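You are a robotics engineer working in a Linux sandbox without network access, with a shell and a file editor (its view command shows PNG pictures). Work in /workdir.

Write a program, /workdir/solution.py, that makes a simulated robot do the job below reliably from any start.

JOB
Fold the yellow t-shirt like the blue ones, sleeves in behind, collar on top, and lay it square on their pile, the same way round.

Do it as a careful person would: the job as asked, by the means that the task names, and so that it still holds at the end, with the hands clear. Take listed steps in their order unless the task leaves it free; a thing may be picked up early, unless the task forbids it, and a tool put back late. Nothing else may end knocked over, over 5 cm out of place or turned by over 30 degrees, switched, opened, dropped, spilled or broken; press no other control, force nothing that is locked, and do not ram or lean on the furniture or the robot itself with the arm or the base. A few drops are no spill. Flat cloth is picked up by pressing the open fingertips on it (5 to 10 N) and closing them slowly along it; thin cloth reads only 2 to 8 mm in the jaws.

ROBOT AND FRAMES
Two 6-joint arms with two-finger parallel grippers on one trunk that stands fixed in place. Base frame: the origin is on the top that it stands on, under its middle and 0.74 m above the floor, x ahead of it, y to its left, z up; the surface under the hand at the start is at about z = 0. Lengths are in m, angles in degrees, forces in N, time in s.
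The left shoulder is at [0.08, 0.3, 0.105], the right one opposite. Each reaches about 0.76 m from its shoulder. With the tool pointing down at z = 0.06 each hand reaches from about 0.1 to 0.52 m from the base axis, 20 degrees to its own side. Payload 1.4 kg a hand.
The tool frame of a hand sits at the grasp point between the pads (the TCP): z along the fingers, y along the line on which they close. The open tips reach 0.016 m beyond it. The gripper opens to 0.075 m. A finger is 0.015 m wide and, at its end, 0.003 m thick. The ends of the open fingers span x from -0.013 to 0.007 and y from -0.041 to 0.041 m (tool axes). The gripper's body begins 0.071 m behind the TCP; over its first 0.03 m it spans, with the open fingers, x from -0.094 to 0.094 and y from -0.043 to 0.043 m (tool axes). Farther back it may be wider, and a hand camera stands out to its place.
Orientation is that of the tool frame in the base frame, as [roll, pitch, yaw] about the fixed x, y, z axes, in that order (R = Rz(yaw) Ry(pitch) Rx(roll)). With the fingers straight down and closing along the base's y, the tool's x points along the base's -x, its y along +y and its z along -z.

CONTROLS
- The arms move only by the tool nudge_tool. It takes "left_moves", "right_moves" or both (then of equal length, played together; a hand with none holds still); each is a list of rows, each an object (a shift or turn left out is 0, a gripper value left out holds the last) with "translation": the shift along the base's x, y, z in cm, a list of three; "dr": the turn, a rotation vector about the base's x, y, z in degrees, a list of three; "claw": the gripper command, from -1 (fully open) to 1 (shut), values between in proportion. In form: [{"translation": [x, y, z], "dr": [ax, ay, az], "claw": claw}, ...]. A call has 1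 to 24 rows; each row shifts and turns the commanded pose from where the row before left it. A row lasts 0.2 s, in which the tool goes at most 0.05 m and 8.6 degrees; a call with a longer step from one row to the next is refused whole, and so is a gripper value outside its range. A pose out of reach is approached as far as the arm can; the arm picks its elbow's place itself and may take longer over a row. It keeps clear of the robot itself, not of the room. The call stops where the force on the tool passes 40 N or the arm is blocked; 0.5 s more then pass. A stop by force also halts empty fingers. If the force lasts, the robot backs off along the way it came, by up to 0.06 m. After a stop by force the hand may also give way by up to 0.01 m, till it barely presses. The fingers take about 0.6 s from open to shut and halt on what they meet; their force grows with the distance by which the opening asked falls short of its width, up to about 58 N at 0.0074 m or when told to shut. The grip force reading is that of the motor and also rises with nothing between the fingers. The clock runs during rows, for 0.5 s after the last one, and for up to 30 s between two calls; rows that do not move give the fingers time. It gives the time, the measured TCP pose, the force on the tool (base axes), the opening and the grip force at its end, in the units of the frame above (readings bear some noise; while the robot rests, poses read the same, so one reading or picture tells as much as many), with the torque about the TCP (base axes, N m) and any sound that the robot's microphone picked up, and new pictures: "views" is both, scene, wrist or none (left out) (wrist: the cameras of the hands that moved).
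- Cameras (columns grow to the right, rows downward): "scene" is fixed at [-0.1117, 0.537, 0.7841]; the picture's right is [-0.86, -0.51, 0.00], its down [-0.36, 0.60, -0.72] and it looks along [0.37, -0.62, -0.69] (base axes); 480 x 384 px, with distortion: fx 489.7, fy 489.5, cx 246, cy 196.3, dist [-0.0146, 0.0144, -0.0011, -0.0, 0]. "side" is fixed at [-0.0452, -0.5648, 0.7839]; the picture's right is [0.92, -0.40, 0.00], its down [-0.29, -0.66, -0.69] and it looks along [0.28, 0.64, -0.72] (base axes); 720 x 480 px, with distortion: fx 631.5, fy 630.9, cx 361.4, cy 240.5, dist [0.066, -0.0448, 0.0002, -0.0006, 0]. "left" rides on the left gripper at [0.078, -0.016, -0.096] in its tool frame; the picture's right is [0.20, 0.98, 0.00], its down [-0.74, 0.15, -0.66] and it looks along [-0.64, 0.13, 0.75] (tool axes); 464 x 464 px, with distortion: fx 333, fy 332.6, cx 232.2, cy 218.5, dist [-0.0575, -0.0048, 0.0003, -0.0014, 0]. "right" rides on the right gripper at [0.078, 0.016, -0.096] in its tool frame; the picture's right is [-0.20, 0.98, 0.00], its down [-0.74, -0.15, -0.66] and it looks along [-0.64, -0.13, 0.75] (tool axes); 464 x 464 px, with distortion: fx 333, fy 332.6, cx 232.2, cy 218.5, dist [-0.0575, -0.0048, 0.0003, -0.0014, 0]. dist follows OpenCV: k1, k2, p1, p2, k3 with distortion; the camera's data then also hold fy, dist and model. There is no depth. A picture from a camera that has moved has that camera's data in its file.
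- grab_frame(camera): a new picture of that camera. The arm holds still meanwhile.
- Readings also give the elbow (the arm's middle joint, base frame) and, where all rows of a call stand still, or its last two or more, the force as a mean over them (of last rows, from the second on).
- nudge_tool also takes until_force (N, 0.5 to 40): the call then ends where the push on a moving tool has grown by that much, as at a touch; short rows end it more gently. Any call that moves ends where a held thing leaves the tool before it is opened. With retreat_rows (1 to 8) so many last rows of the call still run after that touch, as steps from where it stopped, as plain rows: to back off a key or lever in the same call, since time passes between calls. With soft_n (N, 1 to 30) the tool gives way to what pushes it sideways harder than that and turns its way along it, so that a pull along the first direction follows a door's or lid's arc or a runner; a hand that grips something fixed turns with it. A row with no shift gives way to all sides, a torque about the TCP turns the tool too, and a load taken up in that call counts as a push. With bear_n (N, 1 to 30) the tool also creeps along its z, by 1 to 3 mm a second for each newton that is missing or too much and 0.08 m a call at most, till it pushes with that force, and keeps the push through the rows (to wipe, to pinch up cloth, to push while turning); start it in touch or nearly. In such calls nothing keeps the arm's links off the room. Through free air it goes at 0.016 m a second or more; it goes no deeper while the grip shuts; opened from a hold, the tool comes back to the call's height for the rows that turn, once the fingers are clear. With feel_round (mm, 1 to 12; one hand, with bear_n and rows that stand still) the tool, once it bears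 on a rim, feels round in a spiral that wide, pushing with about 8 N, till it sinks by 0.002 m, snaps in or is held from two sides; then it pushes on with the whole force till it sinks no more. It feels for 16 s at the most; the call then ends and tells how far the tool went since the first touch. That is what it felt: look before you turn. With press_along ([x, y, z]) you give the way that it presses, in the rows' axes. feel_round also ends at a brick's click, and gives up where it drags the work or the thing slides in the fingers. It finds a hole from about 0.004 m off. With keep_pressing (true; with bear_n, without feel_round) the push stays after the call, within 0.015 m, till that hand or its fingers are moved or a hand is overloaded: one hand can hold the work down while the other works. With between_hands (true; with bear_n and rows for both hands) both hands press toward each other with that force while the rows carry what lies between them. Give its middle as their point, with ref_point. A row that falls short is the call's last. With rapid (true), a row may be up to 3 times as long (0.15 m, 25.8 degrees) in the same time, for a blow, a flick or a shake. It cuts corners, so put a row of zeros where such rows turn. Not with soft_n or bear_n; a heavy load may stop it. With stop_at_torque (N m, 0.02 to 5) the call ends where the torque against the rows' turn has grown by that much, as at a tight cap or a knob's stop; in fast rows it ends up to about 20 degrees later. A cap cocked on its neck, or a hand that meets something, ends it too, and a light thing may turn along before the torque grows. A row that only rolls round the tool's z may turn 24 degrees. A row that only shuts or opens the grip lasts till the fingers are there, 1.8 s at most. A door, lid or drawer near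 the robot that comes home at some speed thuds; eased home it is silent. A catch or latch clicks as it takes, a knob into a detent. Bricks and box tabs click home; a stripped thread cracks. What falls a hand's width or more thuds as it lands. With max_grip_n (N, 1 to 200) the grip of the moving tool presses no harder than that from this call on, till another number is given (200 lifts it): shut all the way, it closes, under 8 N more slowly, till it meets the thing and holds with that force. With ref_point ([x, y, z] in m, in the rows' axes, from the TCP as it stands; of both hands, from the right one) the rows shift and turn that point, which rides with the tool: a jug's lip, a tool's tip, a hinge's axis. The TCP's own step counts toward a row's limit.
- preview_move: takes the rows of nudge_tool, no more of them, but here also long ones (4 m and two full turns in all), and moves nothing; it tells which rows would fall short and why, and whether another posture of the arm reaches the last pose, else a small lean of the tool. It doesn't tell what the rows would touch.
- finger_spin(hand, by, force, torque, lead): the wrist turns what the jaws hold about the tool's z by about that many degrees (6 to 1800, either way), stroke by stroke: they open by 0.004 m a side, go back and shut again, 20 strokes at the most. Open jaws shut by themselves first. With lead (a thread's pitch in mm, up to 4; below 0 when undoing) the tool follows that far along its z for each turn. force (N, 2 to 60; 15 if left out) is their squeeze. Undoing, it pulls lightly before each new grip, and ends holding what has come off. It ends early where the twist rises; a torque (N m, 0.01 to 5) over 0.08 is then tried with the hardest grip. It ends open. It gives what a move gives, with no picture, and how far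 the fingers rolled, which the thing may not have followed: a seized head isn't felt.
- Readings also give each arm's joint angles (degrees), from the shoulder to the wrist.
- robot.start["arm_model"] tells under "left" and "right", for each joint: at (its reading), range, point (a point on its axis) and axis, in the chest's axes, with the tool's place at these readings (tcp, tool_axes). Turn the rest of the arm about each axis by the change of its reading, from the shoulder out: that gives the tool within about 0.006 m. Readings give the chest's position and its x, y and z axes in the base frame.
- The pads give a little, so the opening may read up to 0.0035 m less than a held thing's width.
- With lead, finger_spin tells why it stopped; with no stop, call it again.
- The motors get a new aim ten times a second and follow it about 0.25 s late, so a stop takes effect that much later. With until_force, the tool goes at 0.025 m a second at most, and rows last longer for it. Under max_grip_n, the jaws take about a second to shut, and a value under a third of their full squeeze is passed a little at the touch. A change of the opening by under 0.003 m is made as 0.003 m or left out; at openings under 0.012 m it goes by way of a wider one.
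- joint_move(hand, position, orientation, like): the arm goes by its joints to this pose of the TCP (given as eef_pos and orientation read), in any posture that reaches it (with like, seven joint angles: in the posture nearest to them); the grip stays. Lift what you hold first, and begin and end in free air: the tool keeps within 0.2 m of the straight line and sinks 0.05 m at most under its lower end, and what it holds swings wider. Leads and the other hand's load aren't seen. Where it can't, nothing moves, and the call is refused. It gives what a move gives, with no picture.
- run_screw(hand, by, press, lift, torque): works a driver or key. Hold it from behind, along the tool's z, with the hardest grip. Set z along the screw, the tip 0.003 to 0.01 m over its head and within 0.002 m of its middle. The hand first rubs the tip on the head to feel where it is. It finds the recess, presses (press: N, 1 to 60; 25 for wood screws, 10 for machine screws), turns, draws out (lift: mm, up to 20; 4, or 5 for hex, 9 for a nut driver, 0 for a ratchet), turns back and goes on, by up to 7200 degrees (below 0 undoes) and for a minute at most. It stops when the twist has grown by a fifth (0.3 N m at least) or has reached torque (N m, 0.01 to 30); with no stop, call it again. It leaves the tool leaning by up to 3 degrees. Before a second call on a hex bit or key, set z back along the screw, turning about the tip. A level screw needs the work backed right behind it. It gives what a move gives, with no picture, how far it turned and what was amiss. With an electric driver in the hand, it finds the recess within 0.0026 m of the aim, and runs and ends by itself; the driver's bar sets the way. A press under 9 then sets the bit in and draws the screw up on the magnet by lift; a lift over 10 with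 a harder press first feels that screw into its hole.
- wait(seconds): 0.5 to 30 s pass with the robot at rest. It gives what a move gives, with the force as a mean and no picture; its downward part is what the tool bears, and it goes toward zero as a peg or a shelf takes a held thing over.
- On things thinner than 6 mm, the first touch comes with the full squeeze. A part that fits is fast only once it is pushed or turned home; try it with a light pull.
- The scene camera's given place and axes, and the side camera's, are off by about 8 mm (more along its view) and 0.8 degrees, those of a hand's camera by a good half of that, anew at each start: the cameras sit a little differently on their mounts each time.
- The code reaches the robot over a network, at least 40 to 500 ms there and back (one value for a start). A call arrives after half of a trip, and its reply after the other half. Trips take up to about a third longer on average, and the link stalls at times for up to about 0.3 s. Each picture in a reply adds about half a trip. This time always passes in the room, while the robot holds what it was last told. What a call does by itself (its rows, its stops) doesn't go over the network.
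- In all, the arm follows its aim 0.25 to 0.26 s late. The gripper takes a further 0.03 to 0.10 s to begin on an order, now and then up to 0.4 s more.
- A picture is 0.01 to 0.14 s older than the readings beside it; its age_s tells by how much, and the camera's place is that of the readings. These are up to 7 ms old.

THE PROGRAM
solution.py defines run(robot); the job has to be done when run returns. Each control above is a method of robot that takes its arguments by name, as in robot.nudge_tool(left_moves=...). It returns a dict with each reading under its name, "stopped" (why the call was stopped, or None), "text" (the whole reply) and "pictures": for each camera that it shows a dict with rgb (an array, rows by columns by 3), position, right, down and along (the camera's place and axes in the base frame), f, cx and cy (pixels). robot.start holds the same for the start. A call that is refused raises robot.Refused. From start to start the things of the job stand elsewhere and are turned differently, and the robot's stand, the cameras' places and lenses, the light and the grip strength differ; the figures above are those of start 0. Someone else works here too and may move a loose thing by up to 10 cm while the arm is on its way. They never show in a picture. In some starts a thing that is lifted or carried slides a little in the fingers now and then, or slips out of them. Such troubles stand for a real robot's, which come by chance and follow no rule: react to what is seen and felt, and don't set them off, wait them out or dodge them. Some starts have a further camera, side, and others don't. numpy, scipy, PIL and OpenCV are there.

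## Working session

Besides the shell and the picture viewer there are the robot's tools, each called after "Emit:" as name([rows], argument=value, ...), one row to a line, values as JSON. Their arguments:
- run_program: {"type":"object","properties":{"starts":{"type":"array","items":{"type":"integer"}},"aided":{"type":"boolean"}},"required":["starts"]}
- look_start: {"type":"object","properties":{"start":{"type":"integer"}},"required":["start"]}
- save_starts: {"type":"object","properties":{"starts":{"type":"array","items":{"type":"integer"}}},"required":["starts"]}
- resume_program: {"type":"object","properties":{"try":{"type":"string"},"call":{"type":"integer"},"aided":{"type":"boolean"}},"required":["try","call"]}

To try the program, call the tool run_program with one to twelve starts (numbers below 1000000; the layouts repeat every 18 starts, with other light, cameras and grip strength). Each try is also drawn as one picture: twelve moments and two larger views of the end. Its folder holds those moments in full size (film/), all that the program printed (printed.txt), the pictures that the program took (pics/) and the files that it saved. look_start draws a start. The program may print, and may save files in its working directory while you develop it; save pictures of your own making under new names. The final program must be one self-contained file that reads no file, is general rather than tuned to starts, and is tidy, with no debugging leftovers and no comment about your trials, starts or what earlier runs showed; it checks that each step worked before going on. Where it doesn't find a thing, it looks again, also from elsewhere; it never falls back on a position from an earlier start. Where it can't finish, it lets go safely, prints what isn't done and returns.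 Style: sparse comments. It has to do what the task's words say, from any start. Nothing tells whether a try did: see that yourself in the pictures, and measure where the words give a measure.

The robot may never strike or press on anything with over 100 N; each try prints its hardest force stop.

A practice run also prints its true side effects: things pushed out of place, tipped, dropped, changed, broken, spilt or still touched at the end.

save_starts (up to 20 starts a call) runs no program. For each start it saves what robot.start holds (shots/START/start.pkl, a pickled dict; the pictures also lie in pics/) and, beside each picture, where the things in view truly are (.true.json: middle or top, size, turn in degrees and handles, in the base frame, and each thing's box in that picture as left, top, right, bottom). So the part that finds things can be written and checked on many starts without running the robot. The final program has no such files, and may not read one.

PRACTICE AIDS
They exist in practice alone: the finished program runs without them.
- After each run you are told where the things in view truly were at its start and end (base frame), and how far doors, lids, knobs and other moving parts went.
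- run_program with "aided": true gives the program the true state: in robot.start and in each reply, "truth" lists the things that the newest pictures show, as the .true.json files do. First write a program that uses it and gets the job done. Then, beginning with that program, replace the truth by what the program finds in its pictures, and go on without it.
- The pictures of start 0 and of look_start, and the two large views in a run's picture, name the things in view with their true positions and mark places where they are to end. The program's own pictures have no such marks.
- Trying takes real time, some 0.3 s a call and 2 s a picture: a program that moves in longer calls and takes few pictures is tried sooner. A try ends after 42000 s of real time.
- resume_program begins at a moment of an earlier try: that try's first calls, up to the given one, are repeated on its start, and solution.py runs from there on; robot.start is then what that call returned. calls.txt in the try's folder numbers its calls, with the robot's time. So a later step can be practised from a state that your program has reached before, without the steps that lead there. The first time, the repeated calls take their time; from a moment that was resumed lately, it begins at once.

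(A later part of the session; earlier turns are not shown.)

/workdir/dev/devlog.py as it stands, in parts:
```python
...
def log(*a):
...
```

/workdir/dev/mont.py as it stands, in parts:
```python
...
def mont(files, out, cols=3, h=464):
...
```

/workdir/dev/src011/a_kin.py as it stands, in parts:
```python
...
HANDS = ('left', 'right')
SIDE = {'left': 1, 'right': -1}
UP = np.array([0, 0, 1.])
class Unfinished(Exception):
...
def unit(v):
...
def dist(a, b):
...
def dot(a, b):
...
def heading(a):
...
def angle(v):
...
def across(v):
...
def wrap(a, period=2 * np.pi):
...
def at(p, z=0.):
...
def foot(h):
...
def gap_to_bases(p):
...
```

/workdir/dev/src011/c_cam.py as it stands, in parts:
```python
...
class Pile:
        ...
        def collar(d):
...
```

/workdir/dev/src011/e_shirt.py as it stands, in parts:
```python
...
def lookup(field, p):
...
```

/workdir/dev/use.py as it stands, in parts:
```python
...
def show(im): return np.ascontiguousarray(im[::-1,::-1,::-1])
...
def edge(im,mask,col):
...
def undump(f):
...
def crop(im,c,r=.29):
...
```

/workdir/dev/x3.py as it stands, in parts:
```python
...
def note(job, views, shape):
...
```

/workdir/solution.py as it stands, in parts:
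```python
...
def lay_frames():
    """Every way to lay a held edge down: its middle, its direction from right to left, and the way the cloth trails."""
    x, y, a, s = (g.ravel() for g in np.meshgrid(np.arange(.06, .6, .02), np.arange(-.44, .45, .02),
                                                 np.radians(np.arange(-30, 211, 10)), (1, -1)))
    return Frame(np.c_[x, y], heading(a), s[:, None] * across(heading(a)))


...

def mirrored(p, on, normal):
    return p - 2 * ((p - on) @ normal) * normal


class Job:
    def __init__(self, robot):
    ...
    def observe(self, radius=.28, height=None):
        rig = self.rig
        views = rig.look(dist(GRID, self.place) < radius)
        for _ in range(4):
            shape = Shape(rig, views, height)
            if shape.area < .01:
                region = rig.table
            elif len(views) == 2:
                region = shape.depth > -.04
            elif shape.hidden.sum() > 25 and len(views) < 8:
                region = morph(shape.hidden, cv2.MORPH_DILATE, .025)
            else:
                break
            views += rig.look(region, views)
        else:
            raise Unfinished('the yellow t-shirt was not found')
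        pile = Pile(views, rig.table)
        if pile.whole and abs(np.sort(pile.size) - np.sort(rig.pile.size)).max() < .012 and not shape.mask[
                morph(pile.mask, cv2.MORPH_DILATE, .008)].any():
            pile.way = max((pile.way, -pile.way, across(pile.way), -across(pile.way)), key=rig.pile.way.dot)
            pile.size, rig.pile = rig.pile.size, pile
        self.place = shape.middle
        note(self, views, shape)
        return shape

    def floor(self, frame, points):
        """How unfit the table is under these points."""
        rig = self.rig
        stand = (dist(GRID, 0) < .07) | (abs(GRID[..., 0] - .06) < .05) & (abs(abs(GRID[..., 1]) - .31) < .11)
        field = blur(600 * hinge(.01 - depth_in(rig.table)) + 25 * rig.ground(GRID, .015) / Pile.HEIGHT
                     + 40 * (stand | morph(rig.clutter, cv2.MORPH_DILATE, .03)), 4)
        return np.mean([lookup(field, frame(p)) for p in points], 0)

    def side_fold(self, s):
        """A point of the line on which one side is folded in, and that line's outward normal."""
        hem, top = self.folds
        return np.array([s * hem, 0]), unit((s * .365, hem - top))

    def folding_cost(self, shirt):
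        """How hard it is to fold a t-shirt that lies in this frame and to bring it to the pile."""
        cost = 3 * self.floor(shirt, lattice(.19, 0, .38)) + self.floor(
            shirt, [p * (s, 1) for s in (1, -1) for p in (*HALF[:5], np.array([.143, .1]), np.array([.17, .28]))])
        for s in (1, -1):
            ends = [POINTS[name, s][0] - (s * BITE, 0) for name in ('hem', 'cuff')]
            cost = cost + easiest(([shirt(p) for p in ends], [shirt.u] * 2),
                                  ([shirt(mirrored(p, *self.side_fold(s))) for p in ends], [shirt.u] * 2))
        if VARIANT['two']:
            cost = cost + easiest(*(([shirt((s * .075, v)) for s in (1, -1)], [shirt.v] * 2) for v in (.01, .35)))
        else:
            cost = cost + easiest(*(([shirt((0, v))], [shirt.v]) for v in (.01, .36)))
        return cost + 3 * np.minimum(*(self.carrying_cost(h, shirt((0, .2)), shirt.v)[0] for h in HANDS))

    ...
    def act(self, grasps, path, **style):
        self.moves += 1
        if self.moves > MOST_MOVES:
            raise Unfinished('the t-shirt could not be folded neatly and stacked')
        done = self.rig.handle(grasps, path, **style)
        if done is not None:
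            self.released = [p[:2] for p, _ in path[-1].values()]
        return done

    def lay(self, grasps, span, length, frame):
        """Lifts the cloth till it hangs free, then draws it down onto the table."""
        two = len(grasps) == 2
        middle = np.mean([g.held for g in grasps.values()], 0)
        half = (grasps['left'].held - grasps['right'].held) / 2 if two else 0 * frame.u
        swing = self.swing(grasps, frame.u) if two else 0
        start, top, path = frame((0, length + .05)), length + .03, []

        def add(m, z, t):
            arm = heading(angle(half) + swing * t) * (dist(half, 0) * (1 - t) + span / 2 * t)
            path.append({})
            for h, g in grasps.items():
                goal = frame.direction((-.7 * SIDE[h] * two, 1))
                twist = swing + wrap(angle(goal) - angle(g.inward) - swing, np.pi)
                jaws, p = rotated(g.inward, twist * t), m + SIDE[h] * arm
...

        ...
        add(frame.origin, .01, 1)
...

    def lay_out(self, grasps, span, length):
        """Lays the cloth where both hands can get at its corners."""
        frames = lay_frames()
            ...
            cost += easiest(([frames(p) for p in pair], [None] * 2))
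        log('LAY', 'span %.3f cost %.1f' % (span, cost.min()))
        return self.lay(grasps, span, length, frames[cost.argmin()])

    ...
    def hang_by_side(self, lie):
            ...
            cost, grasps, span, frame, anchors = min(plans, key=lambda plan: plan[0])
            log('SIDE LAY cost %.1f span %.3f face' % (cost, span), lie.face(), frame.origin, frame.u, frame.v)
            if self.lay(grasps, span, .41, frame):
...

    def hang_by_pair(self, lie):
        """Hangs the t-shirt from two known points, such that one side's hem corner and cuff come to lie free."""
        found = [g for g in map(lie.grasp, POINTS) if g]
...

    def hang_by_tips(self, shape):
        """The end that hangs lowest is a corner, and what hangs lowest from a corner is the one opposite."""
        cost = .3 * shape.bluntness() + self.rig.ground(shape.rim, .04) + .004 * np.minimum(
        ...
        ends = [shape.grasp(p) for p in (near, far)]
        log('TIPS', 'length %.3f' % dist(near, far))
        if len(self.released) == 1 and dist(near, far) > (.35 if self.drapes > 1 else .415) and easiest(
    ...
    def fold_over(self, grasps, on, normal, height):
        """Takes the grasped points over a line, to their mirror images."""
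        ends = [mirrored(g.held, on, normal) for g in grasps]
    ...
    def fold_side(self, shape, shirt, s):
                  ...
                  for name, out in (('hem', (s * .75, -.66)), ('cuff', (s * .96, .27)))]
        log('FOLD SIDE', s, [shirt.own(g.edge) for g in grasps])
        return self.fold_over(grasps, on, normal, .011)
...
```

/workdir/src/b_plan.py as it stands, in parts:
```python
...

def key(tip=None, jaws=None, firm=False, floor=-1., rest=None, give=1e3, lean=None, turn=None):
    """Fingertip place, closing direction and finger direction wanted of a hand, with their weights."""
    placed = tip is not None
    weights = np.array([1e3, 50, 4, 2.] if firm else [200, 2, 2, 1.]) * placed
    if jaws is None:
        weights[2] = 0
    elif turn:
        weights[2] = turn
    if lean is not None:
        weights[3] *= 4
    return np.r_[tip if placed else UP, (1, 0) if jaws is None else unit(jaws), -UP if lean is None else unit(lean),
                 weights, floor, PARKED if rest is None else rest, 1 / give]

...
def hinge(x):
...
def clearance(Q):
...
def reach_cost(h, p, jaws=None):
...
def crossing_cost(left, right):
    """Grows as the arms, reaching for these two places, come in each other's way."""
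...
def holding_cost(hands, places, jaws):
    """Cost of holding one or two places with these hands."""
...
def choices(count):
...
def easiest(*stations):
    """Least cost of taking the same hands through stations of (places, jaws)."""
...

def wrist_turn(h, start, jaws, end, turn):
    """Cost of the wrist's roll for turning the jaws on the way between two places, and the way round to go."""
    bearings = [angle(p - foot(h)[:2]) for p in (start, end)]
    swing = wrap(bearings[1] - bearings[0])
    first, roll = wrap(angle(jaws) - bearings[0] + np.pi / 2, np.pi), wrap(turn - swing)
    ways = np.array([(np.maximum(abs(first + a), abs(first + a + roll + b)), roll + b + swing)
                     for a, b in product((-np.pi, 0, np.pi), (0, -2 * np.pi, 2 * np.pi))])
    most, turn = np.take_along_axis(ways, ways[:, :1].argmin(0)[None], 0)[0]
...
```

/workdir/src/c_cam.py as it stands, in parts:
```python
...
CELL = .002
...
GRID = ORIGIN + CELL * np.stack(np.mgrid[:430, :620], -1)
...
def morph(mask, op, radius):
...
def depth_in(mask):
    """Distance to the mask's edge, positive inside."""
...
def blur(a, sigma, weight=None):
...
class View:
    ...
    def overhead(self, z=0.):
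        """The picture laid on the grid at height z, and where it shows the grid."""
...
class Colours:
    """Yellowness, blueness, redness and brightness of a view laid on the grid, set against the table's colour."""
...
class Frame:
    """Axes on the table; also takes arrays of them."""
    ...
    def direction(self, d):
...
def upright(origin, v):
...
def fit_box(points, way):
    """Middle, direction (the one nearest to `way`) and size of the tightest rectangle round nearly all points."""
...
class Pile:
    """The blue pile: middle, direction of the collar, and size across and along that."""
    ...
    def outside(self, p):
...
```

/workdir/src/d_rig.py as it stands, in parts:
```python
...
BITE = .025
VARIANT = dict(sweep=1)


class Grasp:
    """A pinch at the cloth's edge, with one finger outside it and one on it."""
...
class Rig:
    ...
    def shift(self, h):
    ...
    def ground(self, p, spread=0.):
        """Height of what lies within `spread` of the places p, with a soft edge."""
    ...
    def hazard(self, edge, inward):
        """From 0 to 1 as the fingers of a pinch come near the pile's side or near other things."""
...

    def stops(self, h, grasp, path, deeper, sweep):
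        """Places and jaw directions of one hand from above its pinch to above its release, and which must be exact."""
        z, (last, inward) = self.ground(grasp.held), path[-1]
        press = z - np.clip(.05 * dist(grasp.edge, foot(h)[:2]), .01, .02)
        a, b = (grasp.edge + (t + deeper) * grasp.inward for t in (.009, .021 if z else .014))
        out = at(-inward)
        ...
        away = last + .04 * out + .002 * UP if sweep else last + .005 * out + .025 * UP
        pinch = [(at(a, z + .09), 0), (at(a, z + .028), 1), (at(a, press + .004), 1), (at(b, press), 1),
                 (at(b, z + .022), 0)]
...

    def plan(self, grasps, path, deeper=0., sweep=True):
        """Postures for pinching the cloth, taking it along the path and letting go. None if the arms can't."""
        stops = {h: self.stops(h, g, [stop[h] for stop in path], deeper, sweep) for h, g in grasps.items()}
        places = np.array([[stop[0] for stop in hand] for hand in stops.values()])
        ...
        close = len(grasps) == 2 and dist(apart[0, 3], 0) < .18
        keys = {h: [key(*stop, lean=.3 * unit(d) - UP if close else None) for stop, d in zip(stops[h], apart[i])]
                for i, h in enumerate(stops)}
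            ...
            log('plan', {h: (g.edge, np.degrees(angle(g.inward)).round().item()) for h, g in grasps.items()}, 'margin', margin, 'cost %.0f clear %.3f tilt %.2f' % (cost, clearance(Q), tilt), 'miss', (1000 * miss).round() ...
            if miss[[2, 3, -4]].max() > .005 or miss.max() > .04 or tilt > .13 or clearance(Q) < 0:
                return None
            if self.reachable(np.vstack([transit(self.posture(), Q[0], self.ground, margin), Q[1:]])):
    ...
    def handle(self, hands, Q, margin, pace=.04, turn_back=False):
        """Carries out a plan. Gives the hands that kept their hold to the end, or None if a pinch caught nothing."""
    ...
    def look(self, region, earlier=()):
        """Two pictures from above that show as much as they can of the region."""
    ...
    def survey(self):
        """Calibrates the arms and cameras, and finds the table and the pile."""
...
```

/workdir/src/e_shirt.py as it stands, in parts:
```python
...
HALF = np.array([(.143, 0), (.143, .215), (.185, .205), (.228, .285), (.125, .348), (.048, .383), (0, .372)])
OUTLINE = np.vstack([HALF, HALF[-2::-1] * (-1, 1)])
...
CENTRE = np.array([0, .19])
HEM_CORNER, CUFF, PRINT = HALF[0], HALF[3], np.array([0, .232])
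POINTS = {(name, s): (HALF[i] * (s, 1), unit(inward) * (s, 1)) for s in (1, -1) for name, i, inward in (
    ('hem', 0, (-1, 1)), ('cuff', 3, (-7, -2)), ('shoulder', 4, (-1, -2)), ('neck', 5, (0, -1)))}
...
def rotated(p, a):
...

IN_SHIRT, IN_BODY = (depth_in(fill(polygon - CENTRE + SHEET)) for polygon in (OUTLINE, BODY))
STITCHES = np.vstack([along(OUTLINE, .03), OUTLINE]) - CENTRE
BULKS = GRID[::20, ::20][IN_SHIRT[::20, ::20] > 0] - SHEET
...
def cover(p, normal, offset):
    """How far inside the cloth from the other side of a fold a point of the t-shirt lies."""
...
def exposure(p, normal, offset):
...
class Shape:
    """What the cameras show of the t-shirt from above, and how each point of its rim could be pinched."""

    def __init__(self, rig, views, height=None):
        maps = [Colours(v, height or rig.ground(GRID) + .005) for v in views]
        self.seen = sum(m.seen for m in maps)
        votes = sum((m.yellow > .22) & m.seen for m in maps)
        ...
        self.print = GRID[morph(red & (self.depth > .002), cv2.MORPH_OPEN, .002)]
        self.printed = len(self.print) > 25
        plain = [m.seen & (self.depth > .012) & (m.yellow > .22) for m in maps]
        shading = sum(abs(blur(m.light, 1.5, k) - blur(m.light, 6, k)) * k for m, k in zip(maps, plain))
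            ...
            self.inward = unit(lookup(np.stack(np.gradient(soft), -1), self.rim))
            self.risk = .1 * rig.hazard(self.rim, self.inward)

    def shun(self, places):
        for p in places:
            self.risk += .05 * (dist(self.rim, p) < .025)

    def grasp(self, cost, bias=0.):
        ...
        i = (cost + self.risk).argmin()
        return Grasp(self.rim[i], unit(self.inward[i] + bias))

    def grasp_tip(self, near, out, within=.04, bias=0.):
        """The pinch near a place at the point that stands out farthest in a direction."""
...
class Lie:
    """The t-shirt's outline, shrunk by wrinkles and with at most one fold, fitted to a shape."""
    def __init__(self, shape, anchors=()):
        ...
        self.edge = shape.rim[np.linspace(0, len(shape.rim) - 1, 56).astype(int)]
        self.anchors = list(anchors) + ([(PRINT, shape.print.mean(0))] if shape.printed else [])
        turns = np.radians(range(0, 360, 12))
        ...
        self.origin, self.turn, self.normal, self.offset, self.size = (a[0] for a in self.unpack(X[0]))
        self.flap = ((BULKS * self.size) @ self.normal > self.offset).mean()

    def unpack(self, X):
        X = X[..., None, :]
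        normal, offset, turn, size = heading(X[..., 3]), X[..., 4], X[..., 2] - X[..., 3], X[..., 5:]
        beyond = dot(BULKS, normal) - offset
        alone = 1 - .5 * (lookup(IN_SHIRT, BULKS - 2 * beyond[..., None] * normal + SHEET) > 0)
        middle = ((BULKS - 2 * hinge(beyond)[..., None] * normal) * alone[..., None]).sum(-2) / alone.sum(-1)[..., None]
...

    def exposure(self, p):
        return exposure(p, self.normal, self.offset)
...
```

```bash
cd /workdir && cat > dev/c29.py <<'E'
exec(open('/workdir/dev/use.py').read())
rows=[]
for s in (16,24,49,57,66,77,90,107,119,122,134,136):
    out=[]
    for f in sorted(glob.glob(f'/workdir/runs/011_start{s}/step*.pkl'),key=lambda f:int(f.split('step')[-1][:-4])):
        rig,V,D=undump(f); S=Shape(rig,V)
        maps=[Colours(v,rig.ground(GRID)+.005) for v in V]
        inner=S.depth>.004
        r=[(morph((m.red>.5)&(m.light>2.8)&m.seen&inner,cv2.MORPH_OPEN,.002)).sum() for m in maps]
        b=[(morph((m.blue>-.1)&(m.blue!=0)&m.seen&inner,cv2.MORPH_OPEN,.002)).sum() for m in maps]
        out.append('%s:%d/%d/%d'%(f.split('step')[-1][:-4],len(S.print),sorted(r)[-2],sorted(b)[-2]))
        if (s,f[-6:-4]) in ((24,'12'),(24,'11')):
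            for v in V: rows.append(crop(show(v.overhead(.005)[0]),S.middle,.2))
    print(s,' '.join(out))
mont(rows,'/workdir/v/a.png',6,250)
E
python3 dev/c29.py
```

```text
16 0:0/0/0 1:0/0/0 2:0/0/0 3:0/0/0 4:0/0/0 5:0/0/0 6:0/0/0 7:154/142/24
24 0:0/0/0 1:0/0/0 2:0/0/0 3:0/0/0 4:141/59/35 5:0/0/0 6:0/0/0 7:286/160/54 8:276/160/45 9:279/159/44 10:280/161/44 11:258/165/45 12:8/0/57
49 0:0/0/0 1:0/0/0 2:131/109/74 3:128/89/58 4:0/0/0 5:0/0/0 6:0/0/0 7:0/0/0 8:115/30/0
57 0:0/0/0 1:0/0/0 2:0/0/0 3:0/0/0 4:0/0/0 5:0/0/0 6:0/0/0 7:0/0/0 8:364/158/35 9:0/0/0 10:0/0/0 11:0/0/0 12:0/0/0
66 0:0/0/0 1:0/0/0 2:0/0/0 3:182/106/22 4:0/0/0 5:0/0/0 6:0/0/0 7:190/138/54 8:0/0/0 9:0/0/0 10:0/0/0 11:0/0/0 12:0/0/0
77 0:0/0/0 1:0/0/0 2:0/0/0 3:0/0/0 4:0/0/0 5:0/0/0 6:0/0/0 7:0/0/0 8:0/0/0 9:0/0/0
90 0:0/0/0 1:0/0/0 2:0/0/0 3:0/0/0 4:0/0/0 5:0/0/0 6:0/0/0 7:0/0/0 8:0/0/0 9:0/0/0 10:0/0/0 11:244/191/61 12:264/166/59
107 0:0/0/0 1:0/0/0 2:0/0/0 3:0/0/0 4:0/0/0 5:0/0/0 6:0/0/0 7:0/0/0 8:0/0/0 9:0/0/0 10:0/0/0 11:0/0/0 12:0/0/0
119 0:0/0/0 1:0/0/0 2:0/0/0 3:0/0/0 4:0/0/0 5:0/0/0 6:0/0/0 7:271/190/37
122 0:0/0/0 1:0/0/0 2:0/0/0 3:0/0/0 4:227/155/57 5:0/0/0 6:0/0/0 7:0/0/0 8:0/0/0 9:0/0/0 10:0/0/0 11:0/0/0 12:0/0/0
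134 0:0/0/0 1:0/0/0 2:0/0/0 3:0/0/0 4:0/0/0 5:0/0/0 6:188/171/59 7:219/161/59 8:242/158/57 9:237/151/56 10:219/153/58 11:229/163/59 12:227/154/55
136 0:0/0/0 1:0/0/0 2:0/0/0 3:0/0/0 4:0/0/0 5:0/0/0 6:0/0/0 7:0/0/0 8:0/0/0 9:0/0/0 10:216/141/42 11:0/0/0 12:0/0/0
```

```bash
cd /workdir && python3 - <<'E'
p='src/e_shirt.py'; s=open(p).read()
s=s.replace("""        self.printed = len(self.print) > 25
""","""        blue = (sum((m.blue > 0) & m.seen for m in maps) > .3 * self.seen) & (rig.pile.outside(GRID) > .02)
        self.printed = len(self.print) > 25 or morph(blue & (self.depth > .01), cv2.MORPH_OPEN, .002).sum() > 15
""")
s=s.replace("if shape.printed else [])","if len(shape.print) > 25 else [])")
s=s.replace("""    def __init__(self, rig, views, height=None):
        maps = [Colours(v, height or rig.ground(GRID) + .005) for v in views]
""","""    def __init__(self, rig, views, thickness=.005):
        maps = [Colours(v, rig.ground(GRID) + thickness) for v in views]
""") if False else s
s=s.replace("""            self.risk = .1 * rig.hazard(self.rim, self.inward)

    def shun(self, places):
        for p in places:
            self.risk += .05 * (dist(self.rim, p) < .025)
""","""            self.risk, self.deeper = .1 * rig.hazard(self.rim, self.inward), 0.

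    def shun(self, places):
        for p in places:
            self.risk += .03 * (dist(self.rim, p) < .025)
""")
s=s.replace("""        return Grasp(self.rim[i], unit(self.inward[i] + bias))
""","""        inward = unit(self.inward[i] + bias)
        return Grasp(self.rim[i] + self.deeper * inward, inward)
""")
s=s.replace("""        self.flap = ((BULKS * self.size) @ self.normal > self.offset).mean()
""","""        self.flap = ((BULKS * self.size) @ self.normal > self.offset).mean()
        self.unfolded = self.flap < .12
        self.offset = .3 if self.unfolded else self.offset
        self.known = self.error < .012 + .1 * hinge(shape.area - .07) and shape.area > .056
        v = heading(self.turn + np.pi / 2)
        self.frame = upright(self.origin - v * CENTRE[1] * self.size[1], v)
""")
a=s.index("    def exposure(self, p):")
s=s[:a]+'''    def roughness(self):
        """Under 1 if the t-shirt lies flat enough to be folded."""
        return max(self.error / .0085, self.flap / .07, self.shape.wrinkles / .038, (.118 - self.shape.area) / .012,
                   (1 - self.size.min()) / .06)

    def face(self):
        """1 if the main part lies front up, -1 if front down, 0 if that can't be told."""
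        beyond = (PRINT - CENTRE) @ self.normal - self.offset
        if abs(beyond) < .03 or not self.shape.printed and cover(PRINT, self.normal, self.offset) > -.015:
            return 0
        return (1 if self.shape.printed else -1) * (1 if beyond < 0 else -1)

    def grasp(self, name):
        """A grasp at a named point, the point of the t-shirt that it holds and the doubt of that; None if not free."""
        own, inward = POINTS[name]
        place = self.place(own)
        grasp = self.shape.grasp_tip(place, unit(place - self.place(own + .01 * inward)))
        off, held = dist(grasp.edge, place), own + BITE * inward
        if off > .06 or exposure(own + .015 * inward, self.normal, self.offset) < .01:
            return None
        slip = rotated(grasp.held - self.place(held), -self.turn)
        if (held - CENTRE) @ self.normal > self.offset:
            slip = mirrored(slip, 0, self.normal)
        slip = slip - inward * min(slip @ inward, 0)
        return grasp, held + (.9 if self.unfolded else .5) * slip, (300 if self.unfolded else 100) * hinge(off - .015)
'''
s=s.replace('''IN_SHIRT, IN_BODY =''','''def mirrored(p, on, normal):
    return p - 2 * ((p - on) @ normal) * normal


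IN_SHIRT, IN_BODY =''')
s+='''

class Box:
    """The rectangle that folded cloth fills, with a frame on the middle of the edge opposite the collar."""

    def __init__(self, shape, way):
        self.shape = shape
        self.middle, self.way, self.size = fit_box(shape.points, way)
        self.frame = upright(self.middle - self.way * self.size[1] / 2, self.way)
        self.filled = shape.area / self.size.prod()
        self.jut = (abs(upright(self.middle, self.way).own(shape.rim)) - self.size / 2).max()

    def roughness(self, size):
        """Under 1 if the cloth fills a rectangle of about this size with nothing sticking out."""
        return max(*abs(self.size - size) / .024, (1 - self.filled) / .11, self.jut / .015)

    def grasps(self, apart):
        """Two pinches side by side on the lower edge."""
        u, v = self.frame.own(self.shape.points).T
        return [Grasp(self.frame((x, v[abs(u - x) < .008].min(initial=.03) + self.shape.deeper)), self.way)
                for x in (apart / 2, -apart / 2)]
'''
open(p,'w').write(s)

p='src/d_rig.py'; s=open(p).read()
s=s.replace("def stops(self, h, grasp, path, deeper, sweep):","def stops(self, h, grasp, path, sweep):")
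s=s.replace("grasp.edge + (t + deeper) * grasp.inward for t","grasp.edge + t * grasp.inward for t")
s=s.replace("def plan(self, grasps, path, deeper=0., sweep=True):","def plan(self, grasps, path, sweep=True):")
s=s.replace("[stop[h] for stop in path], deeper, sweep)","[stop[h] for stop in path], sweep)")
s=s.replace("lean=.3 * unit(d) - UP if close","lean=-.3 * unit(d) - UP if close")
s=s.replace("""[(at(a, z + .09), 0), (at(a, z + .028), 1), (at(a, press + .004), 1), (at(b, press), 1),""","""[(at(a, z + .09), 0), (at(a, z + .028), 2), (at(a, press + .004), 2), (at(b, press), 2),""")
s=s.replace("and which must be exact.","and how firm each is.")
s=s.replace("""            if miss[[2, 3, -4]].max() > .005 or miss.max() > .04 or tilt > .13 or clearance(Q) < 0:
""","""            strain = abs(dist(*np.moveaxis(tips(Q) + [self.shift(h) for h in HANDS], 1, 0)) - dist(apart[0], 0)).max()
            if (miss[[2, 3, -4]].max() > .005 or miss.max() > .04 or tilt > .13 or clearance(Q) < 0
                    or len(grasps) == 2 and strain > .015):
""")
s=s.replace("VARIANT = dict(sweep=1)\n","")
open(p,'w').write(s)

p='src/b_plan.py'; s=open(p).read()
s=s.replace("""def key(tip=None, jaws=None, firm=False, floor=-1., rest=None, give=1e3, lean=None, turn=None):""","""def key(tip=None, jaws=None, firm=0, floor=-1., give=1e3, lean=None):""")
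s=s.replace("""    weights = np.array([1e3, 50, 4, 2.] if firm else [200, 2, 2, 1.]) * placed
    if jaws is None:
        weights[2] = 0
    elif turn:
        weights[2] = turn
    if lean is not None:
        weights[3] *= 4
""","""    weights = np.array([(200, 2, 2, 1.), (1e3, 15, 4, 2), (1e3, 50, 4, 2)][firm]) * placed
    weights[2:] *= jaws is not None, 1 if lean is None else 4
""")
s=s.replace("PARKED if rest is None else rest, 1 / give]","PARKED, 1 / give]")
open(p,'w').write(s)
E
grep -n "rest=\|turn=" src/*.py
cat > src/f_job.py <<'E'


# The job: spread the t-shirt face down, fold in both sides, fold the hem up, turn it over onto the pile.

FOLDS = .08, .089
PACKET = np.array([.178, .196])
PAIR = .132


class Untidy(Exception):
    """The cloth doesn't lie as the next step needs it, so it has to be spread anew."""


def lay_frames():
    """Every way to lay a held edge down: its middle, its direction from right to left, and the way the cloth trails."""
    x, y, a, s = (g.ravel() for g in np.meshgrid(np.arange(.06, .6, .02), np.arange(-.44, .45, .02),
                                                 np.radians(np.arange(-30, 211, 10)), (1, -1)))
    return Frame(np.c_[x, y], heading(a), s[:, None] * across(heading(a)))


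def best_frames(frames, cost):
    """The cheapest frames, each clearly apart from those before it."""
    limit, cost = cost.min() + 25, cost.copy()
    for _ in range(4):
        i = cost.argmin()
        if cost[i] < limit:
            yield i
        cost[dist(frames.origin, frames.origin[i]) + .2 * dist(frames.v, frames.v[i]) < .06] = np.inf


def lattice(width, first, last):
    return list(product(np.linspace(-.5, .5, 5) * width, np.linspace(first, last, 7)))


def side_fold(s):
    """A point of the line on which one side is folded in, and that line's outward normal."""
    return np.array([s * FOLDS[0], 0]), unit((s * .365, FOLDS[0] - FOLDS[1]))


def swing(start, end):
    """How far the line from the right hand to the left one turns without the arms crossing."""
    return wrap(angle(end) - np.pi / 2) - wrap(angle(start) - np.pi / 2)


def assignments(grasps, *later):
    """The ways to share the grasps among the hands, the easiest first."""
    stations = [([g.held for g in grasps], [g.inward for g in grasps]), *later]
    costs = {hands: sum(holding_cost(hands, *s) for s in stations)
             + sum(dist(g.held, foot(h)[:2]) for h, g in zip(hands, grasps)) for hands in choices(len(grasps))}
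    return [{h: grasps[hands.index(h)] for h in HANDS if h in hands}
            for hands in sorted(costs, key=costs.get) if costs[hands] < min(costs.values()) + 20]


class Job:
    def __init__(self, robot):
        self.rig = Rig(robot)
        self.shape, self.place = None, np.array([.3, 0])
        self.anchors, self.released, self.shunned = [], [], []
        self.moves = self.misses = self.drapes = 0

    def observe(self, radius=.28, height=None):
        rig = self.rig
        views = rig.look(dist(GRID, self.place) < radius)
        for _ in range(6):
            shape = Shape(rig, views, height)
            if shape.area < .01:
                region = rig.table
            elif len(views) == 2:
                region = shape.depth > -.04
            elif shape.hidden.sum() > 25 and len(views) < 8:
                region = morph(shape.hidden, cv2.MORPH_DILATE, .025)
            else:
                break
            views += rig.look(region, views)
        else:
            raise Unfinished('the yellow t-shirt was not found')
        self.shape, self.place = shape, shape.middle
        shape.deeper = .008 * min(self.misses, 2)
        shape.shun(self.shunned)
        pile = Pile(views, rig.table, rig.pile.way)
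        if not self.adopt(pile) and (pile.mask & (rig.pile.outside(GRID) > .02)).sum() * CELL ** 2 > .002:
            self.find_pile(pile.mask)
        note(self, views, shape)

    def adopt(self, pile):
        """Takes a new measure of the pile if it shows all of it."""
        if not pile.whole or abs(pile.size - self.rig.pile.size).max() > .02 or (pile.outside(self.shape.rim) < 0).any():
            return False
        log('PILE', pile.middle, pile.way, pile.size)
        pile.size, self.rig.pile = self.rig.pile.size, pile
        return True

    def find_pile(self, near):
        views = []
        for radius in (.04, .04, .12):
            views += self.rig.look(morph(near, cv2.MORPH_DILATE, radius), views)
            if len(views) > 2 and self.adopt(Pile(views, self.rig.table, self.rig.pile.way)):
                break

    def act(self, options, sweep=True, **style):
        """Carries out the first option of (grasps, path) that the arms can reach. Its number, or None."""
        for number, (grasps, path) in enumerate(options):
            plan = self.rig.plan(grasps, path, sweep)
            if plan:
                break
        else:
            return None
        if self.moves >= MOST_MOVES:
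            raise Unfinished('the t-shirt could not be folded neatly and stacked')
        self.moves += 1
        self.kept = self.rig.handle(tuple(grasps), *plan, **style)
        if self.kept is None:
            self.misses += 1
            self.shunned += [g.edge for g in grasps.values()] * (self.misses > 2)
        else:
            self.misses, self.shunned = 0, []
            self.released = [path[-1][h][0][:2] for h in self.kept]
        return number

    # Choosing the place on the table.

    def floor(self, frame, points):
        """How unfit the table is under these points."""
        rig = self.rig
        stand = (dist(GRID, 0) < .07) | (gap_to_bases(at(GRID)) < 0)
        field = blur(600 * hinge(.01 - depth_in(rig.table)) + 25 * rig.ground(GRID, .015) / Pile.HEIGHT + 40 * stand
                     + 150 * rig.clutter, 4)
        return np.mean([lookup(field, frame(p)) for p in points], 0)

    def folding_cost(self, shirt):
        """How hard it is to fold a t-shirt that lies in this frame and to bring it to the pile."""
        cost = 3 * self.floor(shirt, lattice(.2, -.03, .4)) + self.floor(
            shirt, [p * (s, 1) for s in (1, -1) for p in (*HALF[:5], np.array([.143, .1]), np.array([.17, .28]))])
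        for s in (1, -1):
            ends = [POINTS[name, s][0] - (s * BITE, 0) for name in ('hem', 'cuff')]
            cost = cost + easiest(([shirt(p) for p in ends], [shirt.u] * 2),
                                  ([shirt(mirrored(p, *side_fold(s))) for p in ends], [shirt.u] * 2))
            cost = cost + sum(np.clip((.08 - self.rig.pile.outside(shirt(p))) / .01, 0, 5) for p in ends)
        pairs = [[shirt((s * PAIR / 2, v)) for s in (1, -1)] for v in (.01, .34, .19)]
        cost = cost + easiest(*((pair, [shirt.v] * 2) for pair in pairs[:2]))
        return cost + np.minimum(*(self.carrying_cost(hands, pairs[2], shirt.v, True) for hands in choices(2)))

    def carrying_cost(self, hands, places, way, flip):
        pile = self.rig.pile
        ends, above = ([upright(pile.middle, pile.way)((s * PAIR / 2 * (-1 if flip else 1), v)) for s in (1, -1)]
                       for v in (-.085, .14))
        cost = sum(holding_cost(hands, p, [d] * 2) for p, d in ((places, way), (ends, pile.way), (above, pile.way)))
        turn = swing(*((a - b) * SIDE[hands[0]] for a, b in (places, ends)))
        return cost + turn ** 2 + sum(wrist_turn(h, a, way, b, turn) for h, a, b in zip(hands, places, ends))

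    def laying_cost(self, frames, grasps, span, length):
        jaws = [frames.direction((-SIDE[h] * span, .4)) for h in grasps]
        ends = [frames((SIDE[h] * span / 2, 0)) for h in grasps]
        cost = sum(holding_cost(tuple(grasps), [p - t * unit(d) for p, d in zip(ends, jaws)], jaws) for t in (0, .04)) / 2
        starts = [p + (length + .05) * frames.v for p in ends]
        for h, p in zip(grasps, starts):
            r = dist(p, foot(h)[:2])
            cost += (hinge(r - .58) / .03) ** 2 + (hinge(.24 - r) / .03) ** 2 + (hinge(.07 - p[:, 0]) / .03) ** 2
        if len(grasps) == 2:
            cost += crossing_cost(*starts) + .3 * swing(grasps['left'].held - grasps['right'].held, frames.u) ** 2
        return cost

    # Spreading.

    def laying_path(self, grasps, span, length, frame):
        """Lifts the cloth till it hangs free, then draws it down onto the table."""
        two = len(grasps) == 2
        middle = np.mean([g.held for g in grasps.values()], 0)
        half = (grasps['left'].held - grasps['right'].held) / 2 if two else 0 * frame.u
        turn = swing(half, frame.u) * two
        start, top, path = frame((0, length + .05)), length + .03, []

        def add(m, z, t):
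            arm = heading(angle(half) + turn * t) * (dist(half, 0) * (1 - t) + span / 2 * t)
            path.append({})
            for h, g in grasps.items():
                goal = frame.direction((-.7 * SIDE[h] * two, 1))
                twist = turn + wrap(angle(goal) - angle(g.inward) - turn, np.pi)
                jaws, p = rotated(g.inward, twist * t), m + SIDE[h] * arm
                path[-1][h] = at(p, max(z, self.rig.ground(p, .03) + .01)), jaws * np.sign(jaws @ goal if z < .02 else 1)

        for t in np.linspace(0, 1, 6)[1:]:
            add(middle + (start - middle) * t ** 1.5, .05 + (top - .05) * min(1, 1.25 * t), t)
        for t in np.linspace(0, 1, 6)[1:]:
            add(start + (frame((0, .045)) - start) * t, top + (.035 - top) * t, 1)
        add(frame.origin, .01, 1)
        return path

    def lay(self, grasps, span, length, frames, cost):
        """Lays the cloth down in the best frame that the arms can reach. That frame's number, or None."""
        best = list(best_frames(frames, cost))
        number = self.act((grasps, self.laying_path(grasps, span, length, frames[i])) for i in best)
        if number is None:
            return None
        if self.kept:
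            self.place = frames[best[number]]((0, length / 2))
        if self.kept is not None:
            self.drapes = self.drapes + 1 if len(grasps) == len(self.kept) == 1 else 0
        return best[number]

    def lay_out(self, grasps, span, length):
        """Lays the cloth where both hands can get at its corners."""
        frames = lay_frames()
        cost = self.floor(frames, lattice(max(.17, .85 * span), .01, length))
        cost += 1.5 * dist(frames((0, length / 2)), (.27, 0))
        pairs = [[(s * (span / 2 + .02), 0), (s * .115, .275)] for s in (1, -1)] if span else [[(0, 0), (0, length)]]
        for pair in pairs:
            cost += easiest(([frames(p) for p in pair], [None] * 2))
            cost += sum(np.clip((.07 - self.rig.pile.outside(frames(p))) / .01, 0, 4) for p in pair) / len(pairs)
        log('LAY', 'span %.3f cost %.1f' % (span, cost.min()))
        return any(self.lay(hands, span, length, frames, cost + self.laying_cost(frames, hands, span, length)) is not None
                   for hands in assignments(grasps))

    def pinching_cost(self, found):
        grasps = [g for g, _, _ in found]
        return easiest(([g.held for g in grasps], [g.inward for g in grasps])) + sum(
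            doubt + 15 * self.rig.hazard(g.edge, g.inward) + 3 * any(dist(g.edge, p) < .06 for p in self.released)
            + 10 * any(dist(g.edge, p) < .03 for p in self.shunned) for g, _, doubt in found)

    def hang_by_side(self, lie, insistence):
        """Hangs the t-shirt from one side's hem corner and cuff, and lays it down, face down if it can."""
        frames, plans = lay_frames(), []
        for s in (1, -1):
            found = [lie.grasp((name, s)) for name in ('hem', 'cuff')]
            if not all(found):
                continue
            (first, hem, _), (second, cuff, _) = found
            grasps = assignments([first, second])[0]
            line = unit(cuff - hem) * (1 if grasps['left'] is second else -1)
            own = Frame((hem + cuff) / 2, line, across(line) * np.sign(across(line) @ (CENTRE - hem)))
            shirts = Frame(frames(own.own(np.zeros(2))), *(frames.direction(own.own(own.origin + d)) for d in np.eye(2)))
            cost = self.laying_cost(frames, grasps, dist(hem, cuff), .41) + self.folding_cost(shirts)
            cost += self.pinching_cost(found) + insistence * (dot(across(shirts.u), shirts.v) * lie.face() > 0)
            plans.append((cost, grasps, hem, cuff, shirts))
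        for cost, grasps, hem, cuff, shirts in sorted(plans, key=lambda plan: plan[0].min()):
            log('SIDE LAY cost %.1f span %.3f face' % (cost.min(), dist(hem, cuff)), lie.face(), hem, cuff)
            i = self.lay(grasps, dist(hem, cuff), .41, frames, cost) if cost.min() < 150 else None
            if i is not None:
                if self.kept == HANDS:
                    self.anchors = [(p, shirts[i](p)) for p in (hem, cuff)]
                return True
        return False

    def hang_by_pair(self, lie):
        """Hangs the t-shirt from two known points, such that one side's hem corner and cuff come to lie free."""
        options = []
        for found in combinations([g for g in map(lie.grasp, POINTS) if g], 2):
            (first, a, _), (second, b, _) = found
            normal = across(unit(b - a))
            free = max(min(exposure(POINTS[name, s][0], normal, (a - CENTRE) @ normal) for name in ('hem', 'cuff'))
                       for s in (1, -1))
            cost = self.pinching_cost(found) + 12 * all(
                any(dist(g.edge, p) < .05 for p in self.released) for g in (first, second))
            if dist(a, b) > .22 and free > .012 and cost < 25:
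                length = abs((OUTLINE - a) @ normal).max()
                options.append((cost - 100 * min(free, .05), [first, second], min(dist(a, b), .425), length))
        log('PAIR', len(options))
        return any(self.lay_out(*option[1:]) for option in sorted(options, key=lambda o: o[0])[:2])

    def hang_by_tips(self):
        """The end that hangs lowest is a corner, and what hangs lowest from a corner is the one opposite."""
        shape, released = self.shape, self.released
        cost = .3 * shape.bluntness + .004 * np.minimum(*(reach_cost(h, shape.rim) for h in HANDS))
        if len(released) == 1:
            ends = [shape.grasp(cost + s * dist(shape.rim, released[0])) for s in (1, -1)]
            length = dist(ends[0].edge, ends[1].edge)
            log('TIPS', 'length %.3f' % length)
            if length > (.35 if self.drapes > 1 else .395) and self.pinching_cost([(g, 0, 0) for g in ends]) < 30:
                if self.lay_out(ends, min(length - .008, .425), .27):
                    return
            if self.drapes < 3:
                cost = cost - dist(shape.rim, released[0])
            else:
                released, self.drapes = [g.edge for g in ends], 0
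        if len(released) == 2:
            aside = abs((shape.rim - released[0]) @ across(unit(released[1] - released[0])))
            cost = cost - aside + sum(hinge(.12 - dist(shape.rim, p)) for p in released)
        for _ in range(6):
            grasp = shape.grasp(cost)
            if self.lay_out([grasp], 0, .44):
                return
            cost = cost + (dist(shape.rim, grasp.edge) < .05)
        raise Unfinished('the yellow t-shirt is out of reach')

    def spread(self):
        """Works on till the t-shirt lies flat and face down, and gives its frame."""
        lays, smooth = 0, False
        while True:
            lie, self.anchors = Lie(self.shape, self.anchors), []
            log('LIE area %.3f error %.1f flap %.2f wrinkles %.0f rough %.2f size' % (self.shape.area, 1000 * lie.error, lie.flap, 1000 * self.shape.wrinkles, lie.roughness()), lie.size, 'print', len(self.shape.print), 'face', lie.face())
            if lie.face() < 0 and lie.unfolded and lie.roughness() < 1 + .15 * hinge(lays - 1):
                log('FOLDING COST', self.folding_cost(lie.frame))
                if self.folding_cost(lie.frame) < 90 + 20 * lays:
                    return lie
            if lie.known and lays < 5 and self.hang_by_side(lie, 15 + 15 * lays):
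                lays += self.kept is not None
            elif not (lie.known and lays < 5 and self.hang_by_pair(lie)):
                self.hang_by_tips()
                lays = min(lays, 2)
            self.observe()

    # Folding.

    def folding_path(self, grasps, on, normal, height):
        """Takes the grasped points over a line, to their mirror images."""
        path = []
        for t in np.linspace(0, 1, 7)[1:]:
            path.append({})
            for h, g in grasps.items():
                d, goal = (g.held - on) @ normal, mirrored(g.inward, 0, normal)
                p, jaws = g.held - 2 * t * d * normal, rotated(g.inward, t * wrap(angle(goal) - angle(g.inward), np.pi))
                z = max(self.rig.ground(g.held) * (1 - t), self.rig.ground(p, .02)) + height + .9 * d * np.sin(np.pi * t)
                path[-1][h] = at(p, z), jaws * np.sign(jaws @ goal if t == 1 else 1)
        return path

    def fold_over(self, grasps, on, normal, height):
        ends = [mirrored(g.held, on, normal) for g in grasps], [mirrored(g.inward, 0, normal) for g in grasps]
        if self.act(((hands, self.folding_path(hands, on, normal, height)) for hands in assignments(grasps, ends)),
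                    pace=.025) is None:
            raise Untidy('a fold is out of reach')

    def follow(self, shirt, kept):
        """The t-shirt's frame, shifted so that a part of its rim that wasn't handled lies on the rim again."""
        x, y, a = (g.ravel() for g in np.meshgrid(*[np.linspace(-.03, .03, 21)] * 2, np.linspace(-.15, .15, 21)))
        v = rotated(shirt.v, a)
        frames = upright(shirt(CENTRE) + np.c_[x, y] - CENTRE[1] * v, v)
        misfit = np.mean([np.log1p((lookup(self.shape.depth, frames(p)) / .006) ** 2) for p in kept], 0)
        best = (misfit + 3 * np.hypot(np.hypot(x, y), .2 * a)).argmin()
        log('FOLLOW', np.array([x[best], y[best], a[best], misfit[best]]))
        if misfit[best] > 1.2:
            raise Untidy('the t-shirt has shifted')
        return frames[best]

    def fold_side(self, shirt, size, s, height):
        for tries in range(4):
            on, normal = side_fold(s)
            on, normal = shirt(on), shirt.direction(normal)
            tips = [self.shape.grasp_tip(shirt(POINTS[name, s][0] * size), shirt.direction(out), .055, -.6 * normal)
                    for name, out in (('hem', (s * .75, -.66)), ('cuff', (s * .96, .27)))]
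            tips = [g for g in tips if (g.edge - on) @ normal > (.035 if tries else .02)]
            if not tips:
                return shirt
            if tries == 3:
                raise Untidy('a side does not stay folded')
            rim = shirt.own(self.shape.rim[::5])
            log('FOLD SIDE', s, [shirt.own(g.edge) for g in tips])
            self.fold_over(tips, on, normal, height)
            self.observe(.26, .008)
            shirt = self.follow(shirt, rim[s * rim[:, 0] < .05])

    def fold_in_half(self, way):
        for _ in range(4):
            box = Box(self.shape, way)
            log('BOX', box.size, 'filled %.2f jut %.3f wrinkles %.0f' % (box.filled, box.jut, 1000 * self.shape.wrinkles))
            if box.size[1] < .3:
                return box
            if box.roughness((.17, box.size[1].clip(.36, .38))) > 1.6:
                break
            log('HALF')
            self.fold_over(box.grasps(PAIR), box.frame((0, box.size[1] - .21)), -box.way, .02)
            self.place = box.frame((0, .26))
            self.observe(.22, .014)
        raise Untidy('the sides are not folded straight')

    def fold(self, lie):
        shirt = lie.frame
        first = min((1, -1), key=lambda s: min((dist(shirt((s * .15, .15)), p) for p in self.released), default=0))
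        shirt = self.fold_side(shirt, lie.size, first, .011)
        shirt = self.fold_side(shirt, lie.size, -first, .018)
        return self.fold_in_half(shirt.v)

    # Stacking.

    def carrying_path(self, grasps, box, flip):
        """Peels the folded edge up till the cloth hangs free, then draws it down onto the pile, collar last to land."""
        way, top, hang = self.rig.pile.way, Pile.HEIGHT, box.size[1] - BITE
        target = upright(self.rig.pile.middle - way * (box.size[1] / 2 + BITE - .014), way)
        held = np.array([g.held for g in grasps.values()])
        ends = np.array([target(box.frame.own(p) * (-1 if flip else 1, 1)) for p in held])
        turn, middle, end = swing(held[0] - held[1], ends[0] - ends[1]), held.mean(0), ends.mean(0)
        lifted, start, z = middle + .8 * hang * box.way, end + (hang + .06) * way, self.rig.ground(middle) + .02
        high = top + hang + .035
        stops = [(middle + (lifted - middle) * t ** 1.3, z + (high - z) * t, 0) for t in (.25, .5, .75, 1)]
        stops += [(lifted + (start - lifted) * t, high, t) for t in np.linspace(0, 1, 6)[1:]]
        stops += [(start + (end + .05 * way - start) * t, high + (top + .045 - high) * t, 1) for t in (.33, .67, 1)]
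        path = [{h: (at(m + rotated(p - middle, turn * t), z), rotated(box.way, turn * t)) for h, p in zip(grasps, held)}
                for m, z, t in stops]
        return path + [{h: (at(p, top + .016), way) for h, p in zip(grasps, ends)}]

    def carry(self, box):
        grasps, flip = box.grasps(PAIR + .004), not self.shape.printed
        costs = {hands: self.carrying_cost(hands, [g.held for g in grasps], box.way, flip) for hands in choices(2)}
        options = [{h: grasps[hands.index(h)] for h in HANDS} for hands in sorted(costs, key=costs.get)]
        log('CARRY', flip, costs)
        if self.act(((hands, self.carrying_path(hands, box, flip)) for hands in options), VARIANT['sweep'],
                    pace=.025, turn_back=True) is None:
            raise Untidy('the pile is out of reach from here')
        return self.kept == HANDS

    def misplacement(self, box):
        """Under 1 if the folded cloth lies square on the pile."""
        pile = self.rig.pile
        offset = abs(upright(pile.middle, pile.way).own(box.middle)) + abs(box.size - PACKET) / 2
        return max(offset.max() / .021, abs(wrap(angle(box.way) - angle(pile.way))) / .15)

    def stack(self, box):
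        rig = self.rig
        for _ in range(4):
            if box.roughness(PACKET) > 1.5:
                break
            on_pile = rig.pile.outside(box.middle) < 0
            if not on_pile:
                self.find_pile(rig.pile.outside(GRID) < 0)
            carried = self.carry(box)
            self.place = rig.pile.middle if carried else box.middle
            self.observe(.2, .014 + Pile.HEIGHT * (carried or on_pile))
            box = Box(self.shape, rig.pile.way if carried else box.way)
            log('ON PILE', upright(rig.pile.middle, rig.pile.way).own(box.middle), box.size, 'turn %.0f filled %.2f jut %.3f wrinkles %.0f' % (np.degrees(wrap(angle(box.way) - angle(rig.pile.way))), box.filled, box.jut, 1000 * self.shape.wrinkles), 'rough %.2f mis %.2f' % (box.roughness(PACKET), self.misplacement(box)), 'print', len(self.shape.print) and box.frame.own(self.shape.print.mean(0)))
            if self.shape.printed and max(box.roughness(PACKET), self.misplacement(box)) < 1 and good_enough(self):
                return
        raise Untidy('the folded t-shirt is not neat')

    def work(self):
        shape = Shape(self.rig, self.rig.survey())
        self.place = shape.middle if shape.area else self.place
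        self.observe(.2)
        while True:
            try:
                return self.stack(self.fold(self.spread()))
            except Untidy as why:
                log('UNTIDY', why)
                if self.moves > MOST_MOVES - 8:
                    raise Unfinished(why)
                self.released, self.drapes = [], 0
E
python3 - <<'E'
p='/workdir/src/b_plan.py'; s=open(p).read()
a=s.index("def wrist_turn")
s=s[:a]+'''def wrist_turn(h, start, jaws, end, turn):
    """Cost of the wrist's roll for turning the jaws by an angle on the way between two places."""
    bearings = [angle(p - foot(h)[:2]) for p in (start, end)]
    first, roll = wrap(angle(jaws) - bearings[0] + np.pi / 2, np.pi), turn - wrap(bearings[1] - bearings[0])
    most = np.min([np.maximum(abs(first + a), abs(first + a + roll)) for a in (-np.pi, 0, np.pi)], 0)
    return (hinge(most - 1.8) / .1) ** 2
'''
open(p,'w').write(s)
E
```

```text
src/f_job.py:325:        done = self.act({h: grasp}, [{h: stop} for stop in stops], pace=.03, turn=15)
```

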